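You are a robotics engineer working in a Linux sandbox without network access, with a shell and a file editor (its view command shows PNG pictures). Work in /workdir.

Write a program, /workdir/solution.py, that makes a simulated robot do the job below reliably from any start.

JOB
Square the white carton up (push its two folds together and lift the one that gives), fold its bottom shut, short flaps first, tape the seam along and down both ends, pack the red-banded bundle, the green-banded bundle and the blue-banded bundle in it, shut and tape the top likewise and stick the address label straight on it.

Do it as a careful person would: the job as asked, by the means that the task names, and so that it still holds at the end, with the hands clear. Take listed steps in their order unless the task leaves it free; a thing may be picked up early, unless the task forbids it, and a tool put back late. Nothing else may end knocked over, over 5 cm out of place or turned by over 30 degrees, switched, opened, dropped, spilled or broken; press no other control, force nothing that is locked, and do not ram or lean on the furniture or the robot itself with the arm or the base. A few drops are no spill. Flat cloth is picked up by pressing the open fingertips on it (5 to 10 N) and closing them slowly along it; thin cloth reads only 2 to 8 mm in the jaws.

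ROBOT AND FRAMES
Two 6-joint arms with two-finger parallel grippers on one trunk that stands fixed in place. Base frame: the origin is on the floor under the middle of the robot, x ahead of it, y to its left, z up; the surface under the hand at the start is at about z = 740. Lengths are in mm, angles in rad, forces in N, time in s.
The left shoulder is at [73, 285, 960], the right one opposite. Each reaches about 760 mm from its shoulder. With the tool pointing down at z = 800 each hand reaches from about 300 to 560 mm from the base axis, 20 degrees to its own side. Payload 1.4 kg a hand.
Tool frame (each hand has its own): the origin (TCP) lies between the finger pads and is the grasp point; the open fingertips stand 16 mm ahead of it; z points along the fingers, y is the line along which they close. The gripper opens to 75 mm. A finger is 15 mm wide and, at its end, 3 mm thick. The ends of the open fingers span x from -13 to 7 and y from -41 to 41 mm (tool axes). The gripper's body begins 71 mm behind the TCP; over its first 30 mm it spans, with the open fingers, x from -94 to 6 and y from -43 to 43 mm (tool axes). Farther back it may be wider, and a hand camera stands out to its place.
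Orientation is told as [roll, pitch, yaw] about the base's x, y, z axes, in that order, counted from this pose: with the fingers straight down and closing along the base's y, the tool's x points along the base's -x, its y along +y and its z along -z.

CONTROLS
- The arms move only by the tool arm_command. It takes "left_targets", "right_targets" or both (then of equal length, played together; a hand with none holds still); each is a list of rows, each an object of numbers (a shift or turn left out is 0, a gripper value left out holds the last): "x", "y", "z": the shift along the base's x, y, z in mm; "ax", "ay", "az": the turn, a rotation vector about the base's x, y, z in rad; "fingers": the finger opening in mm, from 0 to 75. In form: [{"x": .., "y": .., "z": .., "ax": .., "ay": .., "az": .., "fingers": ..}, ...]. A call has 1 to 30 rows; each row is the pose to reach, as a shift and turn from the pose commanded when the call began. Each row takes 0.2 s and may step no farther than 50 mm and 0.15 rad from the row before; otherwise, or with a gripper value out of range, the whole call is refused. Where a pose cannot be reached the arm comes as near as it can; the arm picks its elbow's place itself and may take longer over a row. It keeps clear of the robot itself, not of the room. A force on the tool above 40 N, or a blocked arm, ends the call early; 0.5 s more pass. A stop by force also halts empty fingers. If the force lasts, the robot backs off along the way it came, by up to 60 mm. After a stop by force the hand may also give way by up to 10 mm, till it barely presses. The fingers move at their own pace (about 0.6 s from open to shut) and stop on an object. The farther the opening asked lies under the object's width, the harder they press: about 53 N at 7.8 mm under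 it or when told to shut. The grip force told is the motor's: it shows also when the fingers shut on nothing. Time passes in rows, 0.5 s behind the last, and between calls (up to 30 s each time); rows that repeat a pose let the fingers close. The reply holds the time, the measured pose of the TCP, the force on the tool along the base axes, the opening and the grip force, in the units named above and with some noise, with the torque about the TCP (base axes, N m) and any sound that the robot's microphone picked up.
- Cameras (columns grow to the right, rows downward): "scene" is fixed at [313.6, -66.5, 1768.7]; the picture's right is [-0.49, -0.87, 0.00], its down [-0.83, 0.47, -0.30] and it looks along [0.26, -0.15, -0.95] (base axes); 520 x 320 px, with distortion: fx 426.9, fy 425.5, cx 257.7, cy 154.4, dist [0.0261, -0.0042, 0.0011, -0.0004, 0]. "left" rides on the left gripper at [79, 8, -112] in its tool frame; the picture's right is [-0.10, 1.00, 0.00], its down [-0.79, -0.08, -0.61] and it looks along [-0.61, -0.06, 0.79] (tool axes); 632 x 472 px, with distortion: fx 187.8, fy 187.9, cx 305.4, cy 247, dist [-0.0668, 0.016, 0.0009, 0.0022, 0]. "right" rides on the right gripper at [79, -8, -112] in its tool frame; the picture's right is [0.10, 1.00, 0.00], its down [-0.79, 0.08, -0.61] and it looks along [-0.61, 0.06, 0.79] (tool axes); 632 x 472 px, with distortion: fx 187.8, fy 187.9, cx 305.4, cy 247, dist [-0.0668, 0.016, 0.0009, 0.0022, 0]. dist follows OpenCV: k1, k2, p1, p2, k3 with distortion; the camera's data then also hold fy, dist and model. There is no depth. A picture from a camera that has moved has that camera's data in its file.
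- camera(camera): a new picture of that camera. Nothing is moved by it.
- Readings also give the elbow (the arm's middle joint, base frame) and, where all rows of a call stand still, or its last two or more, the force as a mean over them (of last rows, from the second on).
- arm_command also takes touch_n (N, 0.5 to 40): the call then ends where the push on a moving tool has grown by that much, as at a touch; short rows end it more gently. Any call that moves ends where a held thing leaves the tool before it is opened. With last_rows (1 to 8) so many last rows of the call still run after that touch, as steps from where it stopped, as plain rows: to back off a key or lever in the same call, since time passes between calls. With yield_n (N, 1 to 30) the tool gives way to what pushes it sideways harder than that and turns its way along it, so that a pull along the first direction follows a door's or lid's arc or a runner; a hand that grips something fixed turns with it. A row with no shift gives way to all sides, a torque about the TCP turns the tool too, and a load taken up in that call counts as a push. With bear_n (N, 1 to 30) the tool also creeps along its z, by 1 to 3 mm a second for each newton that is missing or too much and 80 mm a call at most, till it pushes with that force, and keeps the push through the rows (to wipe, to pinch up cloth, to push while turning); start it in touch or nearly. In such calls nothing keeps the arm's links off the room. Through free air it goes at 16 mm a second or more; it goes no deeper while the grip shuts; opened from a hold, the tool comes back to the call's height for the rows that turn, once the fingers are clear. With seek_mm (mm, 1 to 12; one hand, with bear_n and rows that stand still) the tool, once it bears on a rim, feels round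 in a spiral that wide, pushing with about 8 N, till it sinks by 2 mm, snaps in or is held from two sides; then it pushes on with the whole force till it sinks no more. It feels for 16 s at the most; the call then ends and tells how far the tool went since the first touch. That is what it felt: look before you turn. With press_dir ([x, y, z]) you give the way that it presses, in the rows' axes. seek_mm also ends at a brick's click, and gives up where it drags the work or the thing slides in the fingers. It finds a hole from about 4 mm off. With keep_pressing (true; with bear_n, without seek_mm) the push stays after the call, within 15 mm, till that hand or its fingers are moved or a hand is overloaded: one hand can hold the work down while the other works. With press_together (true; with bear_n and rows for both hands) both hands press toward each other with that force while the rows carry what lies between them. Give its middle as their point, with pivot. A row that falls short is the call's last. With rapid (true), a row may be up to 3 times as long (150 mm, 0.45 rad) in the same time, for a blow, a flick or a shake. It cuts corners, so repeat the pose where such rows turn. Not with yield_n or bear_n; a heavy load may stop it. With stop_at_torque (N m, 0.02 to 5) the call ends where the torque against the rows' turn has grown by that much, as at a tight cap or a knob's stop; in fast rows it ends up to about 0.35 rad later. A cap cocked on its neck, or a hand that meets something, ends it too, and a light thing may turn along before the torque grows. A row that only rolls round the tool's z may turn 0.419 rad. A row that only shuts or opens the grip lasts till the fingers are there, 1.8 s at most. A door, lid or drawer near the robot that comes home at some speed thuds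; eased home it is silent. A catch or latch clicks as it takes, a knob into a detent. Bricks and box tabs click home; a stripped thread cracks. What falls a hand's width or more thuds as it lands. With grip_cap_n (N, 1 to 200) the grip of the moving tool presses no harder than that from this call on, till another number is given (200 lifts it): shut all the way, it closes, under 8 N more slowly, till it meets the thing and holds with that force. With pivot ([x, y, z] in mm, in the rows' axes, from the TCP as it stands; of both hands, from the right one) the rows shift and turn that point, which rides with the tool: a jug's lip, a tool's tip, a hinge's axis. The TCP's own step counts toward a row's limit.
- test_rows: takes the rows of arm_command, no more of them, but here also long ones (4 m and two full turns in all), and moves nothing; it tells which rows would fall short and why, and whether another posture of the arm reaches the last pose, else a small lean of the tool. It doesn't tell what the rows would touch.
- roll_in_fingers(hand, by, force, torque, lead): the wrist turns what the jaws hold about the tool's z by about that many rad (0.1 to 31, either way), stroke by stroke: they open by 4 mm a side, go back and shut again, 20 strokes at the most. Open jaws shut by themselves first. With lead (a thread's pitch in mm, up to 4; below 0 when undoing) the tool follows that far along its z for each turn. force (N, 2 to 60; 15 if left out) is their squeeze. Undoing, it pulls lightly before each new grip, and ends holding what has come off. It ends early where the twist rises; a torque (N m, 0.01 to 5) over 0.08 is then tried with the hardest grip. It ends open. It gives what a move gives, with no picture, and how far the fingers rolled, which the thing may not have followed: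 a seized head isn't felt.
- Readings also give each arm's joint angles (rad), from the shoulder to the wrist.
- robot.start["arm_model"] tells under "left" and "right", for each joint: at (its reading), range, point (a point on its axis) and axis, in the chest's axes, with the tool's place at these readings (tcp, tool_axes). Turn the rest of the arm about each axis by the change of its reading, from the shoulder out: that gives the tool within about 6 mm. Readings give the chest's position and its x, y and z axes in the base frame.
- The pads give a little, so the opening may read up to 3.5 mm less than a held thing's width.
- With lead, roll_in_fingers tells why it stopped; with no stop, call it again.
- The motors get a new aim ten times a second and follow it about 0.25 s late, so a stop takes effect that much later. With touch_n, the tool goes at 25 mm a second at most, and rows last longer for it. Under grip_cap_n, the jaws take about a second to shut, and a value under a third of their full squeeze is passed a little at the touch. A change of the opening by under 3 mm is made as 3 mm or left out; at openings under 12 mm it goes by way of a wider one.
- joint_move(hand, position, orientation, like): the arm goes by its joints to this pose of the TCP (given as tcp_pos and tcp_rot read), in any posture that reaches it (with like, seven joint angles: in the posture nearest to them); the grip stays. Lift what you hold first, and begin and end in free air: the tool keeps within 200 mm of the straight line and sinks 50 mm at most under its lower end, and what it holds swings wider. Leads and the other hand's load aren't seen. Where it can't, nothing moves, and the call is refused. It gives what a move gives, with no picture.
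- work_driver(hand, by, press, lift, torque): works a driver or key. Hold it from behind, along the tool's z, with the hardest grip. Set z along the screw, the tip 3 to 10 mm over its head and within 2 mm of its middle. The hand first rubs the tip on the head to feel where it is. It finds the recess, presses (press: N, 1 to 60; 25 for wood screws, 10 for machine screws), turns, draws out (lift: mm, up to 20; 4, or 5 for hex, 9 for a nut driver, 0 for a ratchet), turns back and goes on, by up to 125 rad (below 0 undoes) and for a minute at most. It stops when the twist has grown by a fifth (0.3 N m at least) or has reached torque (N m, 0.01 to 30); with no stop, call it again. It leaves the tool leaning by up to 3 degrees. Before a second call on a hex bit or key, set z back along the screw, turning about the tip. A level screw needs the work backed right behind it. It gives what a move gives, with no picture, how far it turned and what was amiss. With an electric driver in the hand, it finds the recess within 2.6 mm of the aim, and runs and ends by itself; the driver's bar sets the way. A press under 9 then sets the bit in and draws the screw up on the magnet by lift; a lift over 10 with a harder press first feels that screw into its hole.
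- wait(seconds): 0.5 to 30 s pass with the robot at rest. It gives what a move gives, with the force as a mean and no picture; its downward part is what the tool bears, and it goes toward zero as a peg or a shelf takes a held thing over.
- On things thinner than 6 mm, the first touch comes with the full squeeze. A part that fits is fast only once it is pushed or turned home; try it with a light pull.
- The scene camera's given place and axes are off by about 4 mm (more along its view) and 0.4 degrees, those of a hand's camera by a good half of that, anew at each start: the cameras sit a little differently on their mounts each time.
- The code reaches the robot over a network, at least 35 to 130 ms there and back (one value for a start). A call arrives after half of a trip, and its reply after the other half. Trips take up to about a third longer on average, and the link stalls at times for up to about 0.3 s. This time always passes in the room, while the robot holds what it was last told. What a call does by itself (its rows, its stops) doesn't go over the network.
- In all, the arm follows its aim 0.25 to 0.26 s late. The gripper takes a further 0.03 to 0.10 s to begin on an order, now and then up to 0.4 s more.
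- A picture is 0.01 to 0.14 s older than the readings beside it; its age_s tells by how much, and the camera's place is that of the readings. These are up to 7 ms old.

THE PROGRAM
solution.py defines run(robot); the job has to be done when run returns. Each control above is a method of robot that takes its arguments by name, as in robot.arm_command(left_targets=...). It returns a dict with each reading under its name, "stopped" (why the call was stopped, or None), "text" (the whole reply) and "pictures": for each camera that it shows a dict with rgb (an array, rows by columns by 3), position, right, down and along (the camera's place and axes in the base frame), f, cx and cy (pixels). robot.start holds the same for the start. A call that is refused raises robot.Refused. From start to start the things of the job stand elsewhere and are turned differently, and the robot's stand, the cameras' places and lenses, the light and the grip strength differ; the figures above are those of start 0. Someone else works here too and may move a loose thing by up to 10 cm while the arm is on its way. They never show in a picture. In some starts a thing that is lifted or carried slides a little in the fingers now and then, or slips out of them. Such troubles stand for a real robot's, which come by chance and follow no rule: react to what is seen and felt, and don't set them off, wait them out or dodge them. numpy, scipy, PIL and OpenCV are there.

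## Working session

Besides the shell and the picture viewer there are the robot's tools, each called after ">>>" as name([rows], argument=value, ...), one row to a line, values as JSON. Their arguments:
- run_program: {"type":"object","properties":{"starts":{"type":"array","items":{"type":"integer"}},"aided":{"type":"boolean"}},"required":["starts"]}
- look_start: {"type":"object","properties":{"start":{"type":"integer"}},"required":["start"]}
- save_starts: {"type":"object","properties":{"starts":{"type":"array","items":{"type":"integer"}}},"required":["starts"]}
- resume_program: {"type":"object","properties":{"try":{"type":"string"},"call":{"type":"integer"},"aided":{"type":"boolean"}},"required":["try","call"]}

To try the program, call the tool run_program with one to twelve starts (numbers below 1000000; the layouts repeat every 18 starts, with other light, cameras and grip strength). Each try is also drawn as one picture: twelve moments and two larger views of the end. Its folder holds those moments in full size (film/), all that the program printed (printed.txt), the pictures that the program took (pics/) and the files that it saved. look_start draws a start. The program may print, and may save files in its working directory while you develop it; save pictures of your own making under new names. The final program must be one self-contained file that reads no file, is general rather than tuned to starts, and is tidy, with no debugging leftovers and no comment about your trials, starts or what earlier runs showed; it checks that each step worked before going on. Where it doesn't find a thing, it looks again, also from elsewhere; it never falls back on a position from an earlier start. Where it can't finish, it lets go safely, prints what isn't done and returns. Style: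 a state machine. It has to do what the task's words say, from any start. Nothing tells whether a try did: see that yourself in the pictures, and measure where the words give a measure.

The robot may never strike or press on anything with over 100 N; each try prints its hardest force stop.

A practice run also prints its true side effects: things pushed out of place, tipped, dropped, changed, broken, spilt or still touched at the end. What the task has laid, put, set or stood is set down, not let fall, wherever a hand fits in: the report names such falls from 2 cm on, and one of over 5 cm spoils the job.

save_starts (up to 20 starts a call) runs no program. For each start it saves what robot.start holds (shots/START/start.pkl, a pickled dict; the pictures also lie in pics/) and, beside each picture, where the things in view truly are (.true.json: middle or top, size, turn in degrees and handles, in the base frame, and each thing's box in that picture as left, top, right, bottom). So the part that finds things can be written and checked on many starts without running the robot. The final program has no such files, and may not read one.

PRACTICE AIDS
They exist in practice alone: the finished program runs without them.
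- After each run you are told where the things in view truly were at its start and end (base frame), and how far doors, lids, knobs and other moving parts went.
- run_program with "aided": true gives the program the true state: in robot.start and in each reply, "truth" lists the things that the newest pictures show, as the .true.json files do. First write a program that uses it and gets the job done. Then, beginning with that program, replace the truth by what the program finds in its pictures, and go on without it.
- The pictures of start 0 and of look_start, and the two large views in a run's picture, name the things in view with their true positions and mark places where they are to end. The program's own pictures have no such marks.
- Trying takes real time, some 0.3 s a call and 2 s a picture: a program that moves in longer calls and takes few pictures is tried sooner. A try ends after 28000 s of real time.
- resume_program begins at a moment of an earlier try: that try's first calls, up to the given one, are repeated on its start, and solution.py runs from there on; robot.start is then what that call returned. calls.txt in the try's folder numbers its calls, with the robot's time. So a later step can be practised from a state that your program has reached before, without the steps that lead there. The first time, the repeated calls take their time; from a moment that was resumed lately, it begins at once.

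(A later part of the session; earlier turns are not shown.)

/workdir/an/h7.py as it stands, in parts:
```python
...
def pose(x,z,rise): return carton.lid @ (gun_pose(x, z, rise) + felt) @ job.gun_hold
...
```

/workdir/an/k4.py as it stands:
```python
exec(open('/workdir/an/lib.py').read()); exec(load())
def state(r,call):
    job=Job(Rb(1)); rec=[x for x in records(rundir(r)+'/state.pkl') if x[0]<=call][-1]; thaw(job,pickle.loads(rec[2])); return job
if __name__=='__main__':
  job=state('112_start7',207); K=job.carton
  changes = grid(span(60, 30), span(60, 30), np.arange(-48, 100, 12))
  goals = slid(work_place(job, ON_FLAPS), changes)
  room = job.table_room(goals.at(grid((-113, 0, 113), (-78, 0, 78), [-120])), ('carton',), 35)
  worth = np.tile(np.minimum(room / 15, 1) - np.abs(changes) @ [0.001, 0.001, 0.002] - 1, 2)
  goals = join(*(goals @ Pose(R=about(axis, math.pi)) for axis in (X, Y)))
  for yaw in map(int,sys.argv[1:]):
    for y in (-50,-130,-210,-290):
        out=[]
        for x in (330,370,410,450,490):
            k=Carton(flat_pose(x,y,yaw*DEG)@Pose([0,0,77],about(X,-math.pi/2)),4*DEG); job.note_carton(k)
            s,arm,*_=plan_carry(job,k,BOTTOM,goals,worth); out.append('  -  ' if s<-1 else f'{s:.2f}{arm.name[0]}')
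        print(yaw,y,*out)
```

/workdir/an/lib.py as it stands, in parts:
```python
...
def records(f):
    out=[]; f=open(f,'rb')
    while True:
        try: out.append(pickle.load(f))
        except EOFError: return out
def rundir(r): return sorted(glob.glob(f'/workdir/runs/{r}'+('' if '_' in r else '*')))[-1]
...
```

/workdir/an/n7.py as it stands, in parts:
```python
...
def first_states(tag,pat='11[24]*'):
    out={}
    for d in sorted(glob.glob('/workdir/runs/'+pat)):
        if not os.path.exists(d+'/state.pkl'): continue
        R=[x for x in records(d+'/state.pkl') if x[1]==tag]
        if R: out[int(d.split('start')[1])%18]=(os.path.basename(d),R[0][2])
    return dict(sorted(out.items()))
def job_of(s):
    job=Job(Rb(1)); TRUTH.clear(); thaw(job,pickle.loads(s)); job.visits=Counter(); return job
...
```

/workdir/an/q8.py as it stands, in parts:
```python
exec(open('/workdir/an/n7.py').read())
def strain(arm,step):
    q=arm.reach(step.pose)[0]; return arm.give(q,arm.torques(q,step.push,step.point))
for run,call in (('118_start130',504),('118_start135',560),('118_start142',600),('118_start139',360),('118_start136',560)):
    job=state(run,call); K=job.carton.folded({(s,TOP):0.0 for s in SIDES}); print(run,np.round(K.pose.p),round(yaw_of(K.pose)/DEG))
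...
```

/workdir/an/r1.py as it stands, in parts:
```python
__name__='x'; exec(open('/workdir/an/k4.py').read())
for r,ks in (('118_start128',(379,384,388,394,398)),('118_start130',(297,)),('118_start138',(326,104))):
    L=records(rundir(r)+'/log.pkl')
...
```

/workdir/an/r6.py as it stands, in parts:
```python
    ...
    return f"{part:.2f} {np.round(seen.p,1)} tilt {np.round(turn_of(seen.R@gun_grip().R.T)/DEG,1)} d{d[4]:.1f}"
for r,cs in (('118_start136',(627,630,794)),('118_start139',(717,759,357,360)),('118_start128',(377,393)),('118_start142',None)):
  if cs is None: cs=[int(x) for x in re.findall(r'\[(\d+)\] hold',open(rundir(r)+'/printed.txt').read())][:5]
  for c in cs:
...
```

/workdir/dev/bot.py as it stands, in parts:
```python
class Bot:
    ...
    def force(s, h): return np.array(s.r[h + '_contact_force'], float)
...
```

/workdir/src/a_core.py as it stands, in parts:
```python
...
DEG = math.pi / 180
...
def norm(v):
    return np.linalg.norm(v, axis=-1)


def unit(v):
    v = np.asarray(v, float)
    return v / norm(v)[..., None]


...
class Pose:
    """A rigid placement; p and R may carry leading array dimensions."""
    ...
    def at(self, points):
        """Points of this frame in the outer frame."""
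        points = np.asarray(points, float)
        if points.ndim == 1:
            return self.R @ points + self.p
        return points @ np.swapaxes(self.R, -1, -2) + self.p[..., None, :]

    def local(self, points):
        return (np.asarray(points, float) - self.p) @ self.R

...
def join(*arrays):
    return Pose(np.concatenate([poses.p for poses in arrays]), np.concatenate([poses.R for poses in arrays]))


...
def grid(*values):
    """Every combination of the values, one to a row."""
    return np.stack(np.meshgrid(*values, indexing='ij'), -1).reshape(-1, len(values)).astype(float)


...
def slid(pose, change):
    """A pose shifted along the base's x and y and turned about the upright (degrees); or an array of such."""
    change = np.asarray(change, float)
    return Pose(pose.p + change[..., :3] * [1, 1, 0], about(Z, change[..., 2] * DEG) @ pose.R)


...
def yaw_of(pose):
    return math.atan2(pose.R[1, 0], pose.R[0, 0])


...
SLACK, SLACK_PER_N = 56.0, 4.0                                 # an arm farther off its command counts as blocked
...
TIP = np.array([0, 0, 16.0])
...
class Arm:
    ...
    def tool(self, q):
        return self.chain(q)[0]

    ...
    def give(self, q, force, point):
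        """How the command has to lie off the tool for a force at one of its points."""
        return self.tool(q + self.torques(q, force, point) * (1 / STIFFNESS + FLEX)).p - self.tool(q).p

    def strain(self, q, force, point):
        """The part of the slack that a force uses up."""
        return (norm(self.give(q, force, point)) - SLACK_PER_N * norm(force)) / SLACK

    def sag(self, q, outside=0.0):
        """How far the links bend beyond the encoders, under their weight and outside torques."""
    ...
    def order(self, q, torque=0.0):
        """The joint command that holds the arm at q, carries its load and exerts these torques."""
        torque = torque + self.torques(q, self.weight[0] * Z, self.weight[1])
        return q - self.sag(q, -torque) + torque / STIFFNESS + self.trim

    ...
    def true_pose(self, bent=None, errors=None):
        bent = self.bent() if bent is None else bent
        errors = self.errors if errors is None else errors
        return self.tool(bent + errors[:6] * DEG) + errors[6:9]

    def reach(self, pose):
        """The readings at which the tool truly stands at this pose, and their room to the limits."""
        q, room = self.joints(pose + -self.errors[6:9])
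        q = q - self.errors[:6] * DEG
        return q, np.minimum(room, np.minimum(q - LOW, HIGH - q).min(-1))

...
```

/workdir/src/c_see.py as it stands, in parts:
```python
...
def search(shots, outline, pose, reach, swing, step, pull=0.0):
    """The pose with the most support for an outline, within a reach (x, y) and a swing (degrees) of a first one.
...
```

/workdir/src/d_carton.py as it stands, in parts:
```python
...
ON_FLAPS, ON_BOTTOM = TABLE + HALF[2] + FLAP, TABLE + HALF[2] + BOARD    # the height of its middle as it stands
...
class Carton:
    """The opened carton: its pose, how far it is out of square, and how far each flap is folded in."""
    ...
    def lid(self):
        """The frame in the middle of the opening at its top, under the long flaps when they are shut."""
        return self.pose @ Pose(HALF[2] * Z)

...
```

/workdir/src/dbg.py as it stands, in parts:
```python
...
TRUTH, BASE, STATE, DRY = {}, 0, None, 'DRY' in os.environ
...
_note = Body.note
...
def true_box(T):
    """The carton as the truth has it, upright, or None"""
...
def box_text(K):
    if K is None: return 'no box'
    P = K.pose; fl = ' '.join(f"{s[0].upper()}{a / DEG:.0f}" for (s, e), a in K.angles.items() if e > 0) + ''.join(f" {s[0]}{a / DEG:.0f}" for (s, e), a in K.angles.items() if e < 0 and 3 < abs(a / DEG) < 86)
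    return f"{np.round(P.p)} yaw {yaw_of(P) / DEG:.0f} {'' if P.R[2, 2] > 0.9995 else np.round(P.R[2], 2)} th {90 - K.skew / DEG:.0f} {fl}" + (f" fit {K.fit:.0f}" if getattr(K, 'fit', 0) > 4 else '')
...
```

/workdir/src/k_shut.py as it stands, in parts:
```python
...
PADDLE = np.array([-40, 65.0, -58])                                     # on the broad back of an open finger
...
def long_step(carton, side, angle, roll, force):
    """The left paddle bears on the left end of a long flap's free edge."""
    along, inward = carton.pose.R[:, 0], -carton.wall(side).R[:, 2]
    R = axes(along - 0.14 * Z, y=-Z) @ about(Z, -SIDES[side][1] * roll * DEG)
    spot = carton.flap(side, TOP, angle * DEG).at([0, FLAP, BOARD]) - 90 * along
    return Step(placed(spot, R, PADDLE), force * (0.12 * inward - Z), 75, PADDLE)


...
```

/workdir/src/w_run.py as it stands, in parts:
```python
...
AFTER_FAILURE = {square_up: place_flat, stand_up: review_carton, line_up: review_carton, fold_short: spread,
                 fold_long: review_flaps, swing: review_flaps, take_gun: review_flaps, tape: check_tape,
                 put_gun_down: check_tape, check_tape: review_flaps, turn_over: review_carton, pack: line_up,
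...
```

```bash
cd /workdir && cat > an/r7.py <<'E'
exec(open('/workdir/an/n7.py').read())
job=state('118_start136',560); K=Carton(Pose()); L=job.left; L.errors*=0; job.right.errors*=0
for h in (ON_FLAPS,ON_BOTTOM):
  for side,ang in (('front',50),('back',50)):
    print(h,side)
    s=long_step(K,side,ang,6,11.5)
    for yaw in (-100,-88,-76):
      out=[]
      for y in (-224,-180,-140,-100):
        P=slid(Pose(h*Z),grid(range(380,521,35),[y],[yaw])); q=L.reach(P@s.pose)[0]
        out.append(' '.join(f'{v:.2f}' for v in L.strain(q,P.R@s.push,PADDLE)))
      print('  ',yaw,' | '.join(out))
for r,c in (('118_start130',0),('118_start135',0),('118_start138',0),('118_start139',0),('118_start136',0),('118_start141',0),('118_start142',0),('118_start128',0),('118_start131',0),('118_start132',0),('118_start134',0),('118_start140',0)):
  txt=open(rundir(r)+'/printed.txt').read()
  for rec in records(rundir(r)+'/state.pkl'):
    if rec[1]=='fold_long':
      job=job_of(rec[2]); s=long_step(job.carton,'front',50,6,11.5); L=job.left; q=L.reach(s.pose)[0]
      used=(L.tool(L.order(q)).p - s.pose.p) @ unit(L.give(q, s.push, s.point))
      import re
      m=re.search(r'\] 5 \S+ \|.* (F\d+)',txt[txt.index(f'[{rec[0]}] -> fold_long'):])
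      print(r,rec[0],np.round(job.carton.pose.p),round(yaw_of(job.carton.pose)/DEG),'strain %.2f used %.0f -> %.2f'%(L.strain(q,s.push,PADDLE),used,L.strain(q,s.push,PADDLE)/(1-used/SLACK)),'give',round(norm(L.give(q,s.push,PADDLE))),m and m.group(1))
E
python3 an/r7.py
```

```text
867.5 front
   -100 0.62 0.65 0.69 0.74 0.81 | 0.44 0.47 0.52 0.58 0.65 | 0.29 0.32 0.37 0.44 0.51 | 0.15 0.19 0.24 0.32 0.40
   -88 0.85 0.87 0.90 0.94 1.00 | 0.67 0.69 0.71 0.76 0.82 | 0.51 0.52 0.55 0.60 0.66 | 0.34 0.36 0.40 0.45 0.51
   -76 1.10 1.12 1.15 1.18 1.23 | 0.93 0.94 0.96 1.00 1.05 | 0.77 0.78 0.80 0.83 0.88 | 0.61 0.62 0.64 0.67 0.72
867.5 back
   -100 0.69 0.73 0.78 0.81 0.78 | 0.52 0.56 0.61 0.67 0.70 | 0.37 0.41 0.47 0.54 0.61 | 0.23 0.28 0.35 0.42 0.50
   -88 0.89 0.91 0.96 1.01 1.06 | 0.70 0.73 0.78 0.83 0.89 | 0.54 0.57 0.62 0.68 0.74 | 0.38 0.42 0.47 0.53 0.60
   -76 1.09 1.12 1.16 1.21 1.26 | 0.92 0.94 0.98 1.03 1.09 | 0.76 0.78 0.82 0.87 0.93 | 0.60 0.62 0.66 0.71 0.77
793.5 front
   -100 0.57 0.60 0.65 0.71 0.78 | 0.38 0.42 0.47 0.53 0.61 | 0.22 0.27 0.32 0.39 0.47 | 0.08 0.13 0.19 0.27 0.35
   -88 0.80 0.82 0.85 0.90 0.96 | 0.60 0.63 0.66 0.71 0.77 | 0.43 0.46 0.49 0.55 0.61 | 0.27 0.29 0.34 0.39 0.46
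   -76 1.04 1.07 1.10 1.14 1.20 | 0.86 0.88 0.91 0.95 1.00 | 0.69 0.71 0.73 0.78 0.83 | 0.52 0.54 0.57 0.61 0.67
793.5 back
   -100 0.69 0.73 0.79 0.85 0.84 | 0.51 0.56 0.62 0.69 0.76 | 0.35 0.41 0.47 0.55 0.63 | 0.21 0.27 0.34 0.43 0.52
   -88 0.87 0.91 0.95 1.01 1.08 | 0.68 0.72 0.77 0.83 0.90 | 0.51 0.55 0.61 0.67 0.75 | 0.35 0.40 0.45 0.52 0.60
   -76 1.06 1.10 1.14 1.20 1.27 | 0.88 0.91 0.96 1.01 1.08 | 0.71 0.74 0.79 0.85 0.92 | 0.54 0.58 0.63 0.69 0.76
118_start130 244 [ 380. -228.  867.] -98 strain 0.62 used 1 -> 0.64 give 81 F55
118_start130 623 [ 516. -192.  793.] -76 strain 1.03 used 1 -> 1.05 give 104 F41
118_start135 264 [ 473. -133.  867.] -84 strain 0.61 used -5 -> 0.56 give 81 F54
118_start135 564 [ 485. -156.  793.] -85 strain 0.65 used -6 -> 0.59 give 83 F44
118_start135 601 [ 498. -181.  793.] -84 strain 0.80 used -7 -> 0.71 give 91 F47
118_start138 269 [ 398. -171.  867.] -99 strain 0.51 used -7 -> 0.46 give 75 F55
118_start138 557 [ 498. -163.  793.] -84 strain 0.85 used -10 -> 0.72 give 94 F41
118_start138 599 [ 505. -174.  793.] -82 strain 0.95 used -11 -> 0.80 give 100 None
118_start139 284 [ 377. -229.  867.] -100 strain 0.68 used -16 -> 0.53 give 84 F42
118_start139 655 [ 370. -227.  793.] -101 strain 0.62 used -16 -> 0.48 give 81 F53
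118_start136 269 [ 390. -168.  867.] -99 strain 0.44 used -12 -> 0.37 give 71 F45
118_start136 568 [ 432. -181.  793.] -93 strain 0.62 used -13 -> 0.50 give 81 F51
118_start136 678 [ 437. -191.  793.] -93 strain 0.67 used -14 -> 0.54 give 84 F90
118_start141 272 [ 376. -227.  867.] -100 strain 0.67 used -19 -> 0.50 give 84 F51
118_start141 558 [ 447. -229.  793.] -90 strain 0.90 used -22 -> 0.65 give 97 F45
118_start142 294 [ 363. -227.  867.] -104 strain 0.50 used -7 -> 0.45 give 74 F55
118_start142 600 [ 485. -195.  793.] -81 strain 0.88 used -7 -> 0.78 give 96 F42
118_start128 291 [ 400. -169.  867.] -96 strain 0.43 used -7 -> 0.39 give 70 F49
118_start128 561 [ 440. -166.  867.] -89 strain 0.59 used -7 -> 0.52 give 79 None
118_start131 287 [ 430. -149.  867.] -92 strain 0.42 used 1 -> 0.43 give 70 F50
118_start131 417 [ 444. -142.  867.] -93 strain 0.43 used 0 -> 0.43 give 70 None
118_start131 487 [ 454. -123.  867.] -85 strain 0.50 used 1 -> 0.52 give 74 None
118_start132 372 [ 367. -226.  867.] -101 strain 0.57 used -4 -> 0.53 give 78 F49
118_start132 701 [ 414. -219.  793.] -93 strain 0.72 used -4 -> 0.67 give 86 F46
118_start134 303 [ 363. -213.  867.] -104 strain 0.47 used 4 -> 0.50 give 73 F54
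118_start140 287 [ 385. -234.  867.] -98 strain 0.64 used -5 -> 0.59 give 82 F48
```

```bash
cd /workdir && cat > an/r8.py <<'E'
exec(open('/workdir/an/n7.py').read())
def seq(r,a,b):
    L=records(rundir(r)+'/log.pkl'); job=state(r,a); TRUTH.clear()
    for k in range(a,b+1):
        _note(job,L[k]); T={t['name']:t for t in L[k].get('truth') or []}; TRUTH.update(T); K=true_box(T)
        if K is None: continue
        P=job.left.true_pose(job.left.q+job.left.sag(job.left.q)); Q=job.right.true_pose(job.right.q+job.right.sag(job.right.q))
        print(k,box_text(K),'| paddle',np.round(K.lid.local(P.at(PADDLE))),'F',np.round(-job.left.force@K.pose.R),'| tip',np.round(K.lid.local(Q.at(TIP))),np.round(-job.right.force@K.pose.R))
for a in sys.argv[1:]:
    r,x,y=a.split(':'); print(r); seq(r,int(x),int(y))
E
python3 an/r8.py 118_start138:570:579 118_start135:577:585 118_start142:616:624 118_start139:299:306 | sed 's/\. / /g; s/\.\]/]/g; s/  */ /g'
```

```text
118_start138
570 [ 505 -159 792] yaw -80 th 87 L90 R94 F1 B-1 | paddle [-87 -83 71] F [ 3 2 -4] | tip [-79 31 -3] [ 0 -2 -8]
571 [ 505 -159 792] yaw -80 th 87 L90 R94 F1 B-1 | paddle [-87 -83 70] F [-2 -2 -6] | tip [-79 31 -4] [ 0 -1 -8]
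572 [ 505 -159 792] yaw -80 th 87 L91 R94 F11 B-1 | paddle [-89 -69 67] F [ 2 5 -10] | tip [-79 31 -4] [-1 -1 -8]
573 [ 505 -159 792] yaw -80 th 87 L91 R94 F26 B-1 | paddle [-89 -50 61] F [ 1 2 -13] | tip [-79 31 -4] [ 0 0 -8]
574 [ 505 -159 792] yaw -80 th 87 L91 R95 F38 B-1 | paddle [-88 -36 53] F [ 4 4 -9] | tip [-79 31 -4] [ 1 -2 -7]
575 [ 505 -159 792] yaw -80 th 87 L97 R97 F41 B-1 | paddle [-83 -27 50] F [ -0 4 -11] | tip [-79 31 -7] [ 1 -3 -5]
576 [ 511 -167 794] yaw -81 th 87 L78 R88 F26 B-1 | paddle [-80 -31 62] F [ -4 1 -11] | tip [ 6 33 108] [2 5 2]
577 [ 511 -168 792] yaw -81 th 87 L79 R88 F27 B-1 | paddle [-80 -28 59] F [ 2 6 -16] | tip [ 3 33 110] [2 4 1]
578 [ 511 -168 792] yaw -81 th 87 L80 R88 F29 B-1 | paddle [-80 -27 58] F [ 0 5 -16] | tip [ 3 33 110] [1 3 0]
579 [ 511 -168 792] yaw -81 th 87 L80 R88 F30 B-1 | paddle [-80 -26 58] F [ -4 -1 -13] | tip [ 3 33 110] [1 3 2]
118_start135
577 [ 498 -160 793] yaw -79 th 92 L99 R90 F1 B-1 | paddle [-94 -80 71] F [ 1 1 -5] | tip [-89 33 -7] [-1 -3 -7]
578 [ 498 -160 793] yaw -79 th 92 L98 R90 F10 B-1 | paddle [-95 -67 68] F [ 2 2 -11] | tip [-89 33 -7] [ 0 -3 -7]
579 [ 498 -160 792] yaw -79 th 92 L98 R90 F23 B-1 | paddle [-95 -51 63] F [ 3 3 -11] | tip [-89 34 -7] [ 2 -2 -7]
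580 [ 498 -160 792] yaw -79 th 92 L98 R90 F40 B-1 | paddle [-95 -32 51] F [ 0 1 -10] | tip [-89 33 -6] [ 1 -3 -6]
581 [ 498 -160 792] yaw -79 th 92 L104 R91 F44 B-1 | paddle [-92 -24 48] F [ 4 6 -10] | tip [-88 34 -9] [ 1 -4 -4]
582 [ 507 -174 794] yaw -84 th 92 L88 R78 F25 B-2 | paddle [-93 -34 62] F [ -3 1 -11] | tip [-12 29 106] [-1 -3 0]
583 [ 507 -174 792] yaw -84 th 92 L88 R79 F27 B-2 | paddle [-93 -31 60] F [ -1 4 -13] | tip [-14 29 107] [0 1 0]
584 [ 507 -174 792] yaw -84 th 92 L88 R74 F18 B-2 | paddle [-88 -29 71] F [-1 -0 -1] | tip [-15 29 107] [ 0 1 -0]
585 [ 508 -174 792] yaw -84 th 92 L88 R74 F18 B-2 | paddle [-88 -30 73] F [-0 0 -1] | tip [-15 28 107] [ 1 -0 0]
118_start142
616 [ 492 -201 792] yaw -76 th 88 L98 R89 F25 B-1 | paddle [-93 -50 58] F [ 1 2 -11] | tip [-92 33 -5] [ 0 1 -9]
617 [ 492 -201 792] yaw -76 th 88 L98 R89 F40 B-1 | paddle [-93 -33 48] F [ 5 4 -9] | tip [-92 33 -5] [ 0 1 -7]
618 [ 492 -201 792] yaw -77 th 88 L98 R89 F42 B-1 | paddle [-87 -26 46] F [ 7 8 -10] | tip [-92 33 -5] [ 2 -0 -7]
619 [ 494 -204 793] yaw -77 th 88 L80 R88 F29 B-1 | paddle [-83 -24 57] F [ -3 1 -11] | tip [ -1 33 102] [2 4 1]
620 [ 494 -201 797] yaw -77 [0.05 0.01 1 ] th 87 L85 R89 F50 B-1 | paddle [-84 -5 40] F [-3 -1 -9] | tip [ 8 34 97] [2 3 0]
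621 [ 484 -189 792] yaw -73 th 87 L90 R90 F89 B-1 | paddle [-85 10 -7] F [-0 0 -6] | tip [ 19 40 103] [2 3 1]
622 [ 484 -189 792] yaw -73 th 87 L90 R90 F90 B-1 | paddle [-85 11 -8] F [ 1 -1 -7] | tip [ 19 40 103] [2 2 0]
623 [ 485 -190 792] yaw -73 th 87 L90 R90 F90 B-1 | paddle [-84 10 -10] F [ 4 1 -11] | tip [ 17 39 103] [ 1 3 -0]
624 [ 485 -190 792] yaw -73 th 87 L90 R90 F90 B-1 | paddle [-83 10 -10] F [ 3 2 -10] | tip [ 63 -32 33] [-3 -5 -1]
118_start139
299 [ 389 -240 866] yaw -100 th 92 L92 R90 F11 B-2 | paddle [-94 -79 67] F [ 3 4 -10] | tip [-90 15 -4] [ 0 -1 -8]
300 [ 389 -240 866] yaw -100 th 92 L92 R90 F25 B-2 | paddle [-93 -62 61] F [ 2 3 -10] | tip [-91 15 -4] [ 1 -1 -8]
301 [ 389 -240 866] yaw -100 th 92 L94 R90 F38 B-2 | paddle [-93 -48 53] F [ 2 6 -8] | tip [-91 15 -4] [ 1 -2 -7]
302 [ 391 -242 866] yaw -100 th 91 L101 R89 F42 B-1 | paddle [-92 -42 49] F [ 3 6 -9] | tip [-92 15 -7] [ 1 -4 -6]
303 [ 397 -254 871] yaw -103 [ 0.05 -0 1 ] th 91 L86 R83 F33 B-2 | paddle [-92 -48 56] F [ -1 0 -11] | tip [ -6 18 103] [2 5 2]
304 [ 391 -234 877] yaw -94 [ 0.12 -0.01 0.99] th 93 L90 R89 F85 B-1 f3 | paddle [-94 -16 2] F [ 0 1 -6] | tip [26 27 94] [ 1 0 -0]
305 [ 391 -238 875] yaw -94 [ 0.09 -0 1 ] th 93 L90 R90 F90 B-1 | paddle [-96 -13 -5] F [-1 1 -5] | tip [18 26 98] [2 1 1]
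306 [ 394 -242 872] yaw -94 [ 0.06 -0 1 ] th 93 L90 R90 F90 B-1 | paddle [-96 -12 -5] F [-2 -2 -5] | tip [ 9 24 102] [1 2 1]
```

```bash
cd /workdir && ls src && wc -l src/*.py && cat mk.sh && cat an/mk.py 2>/dev/null || cat mk.py
```

```text
a_core.py
b_body.py
c_see.py
d_carton.py
dbg.py
e1.py
e2.py
e3.py
e4.py
e5.py
e6.py
e_things.py
f_job.py
g_survey.py
h_bundles.py
i_open.py
j_stand.py
k_shut.py
l_gun.py
l_tape.py
m_flip.py
n_pack.py
o_label.py
w_run.py
   358 src/a_core.py
   339 src/b_body.py
   286 src/c_see.py
   157 src/d_carton.py
   157 src/dbg.py
    16 src/e1.py
     7 src/e2.py
    19 src/e3.py
    11 src/e4.py
    23 src/e5.py
    45 src/e6.py
    74 src/e_things.py
   116 src/f_job.py
   119 src/g_survey.py
   257 src/h_bundles.py
   152 src/i_open.py
   218 src/j_stand.py
   172 src/k_shut.py
   191 src/l_gun.py
   188 src/l_tape.py
   132 src/m_flip.py
    67 src/n_pack.py
   229 src/o_label.py
    89 src/w_run.py
  3422 total
#!/bin/bash
python3 /workdir/mk.py "$@"
"""mk.py [eN.py|final] [RUN CALL]: builds solution.py, with the state of an earlier run at a call"""
import sys,glob,pickle,zlib,base64,py_compile,os
os.chdir('/workdir/src'); a=sys.argv[1:]
files=sorted(glob.glob('[a-w]_*.py'))
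if a[0]!='final': files+=['dbg.py']+sorted(glob.glob('x_*.py'))+[a[0]]
s=''.join(open(f).read() for f in files)
if len(a)>1:
    d=sorted(glob.glob(f'/workdir/runs/{a[1]}'+('' if '_' in a[1] else '*')))[-1]; n=int(a[2]); best=None; s+=f'\nBASE = {n}\n'
    f=open(d+'/state.pkl','rb')
    while True:
        try: k,tag,v=pickle.load(f)
        except EOFError: break
        if k<=n and tag!='end': best=(k,tag,v)
    print('state of call',best[:2]); s+=f'FIRST = {best[1]!r}\n'; s+=f'STATE = {base64.b64encode(zlib.compress(best[2]))!r}\n'
open('../solution.py','w').write(s); py_compile.compile('../solution.py',doraise=True)
```

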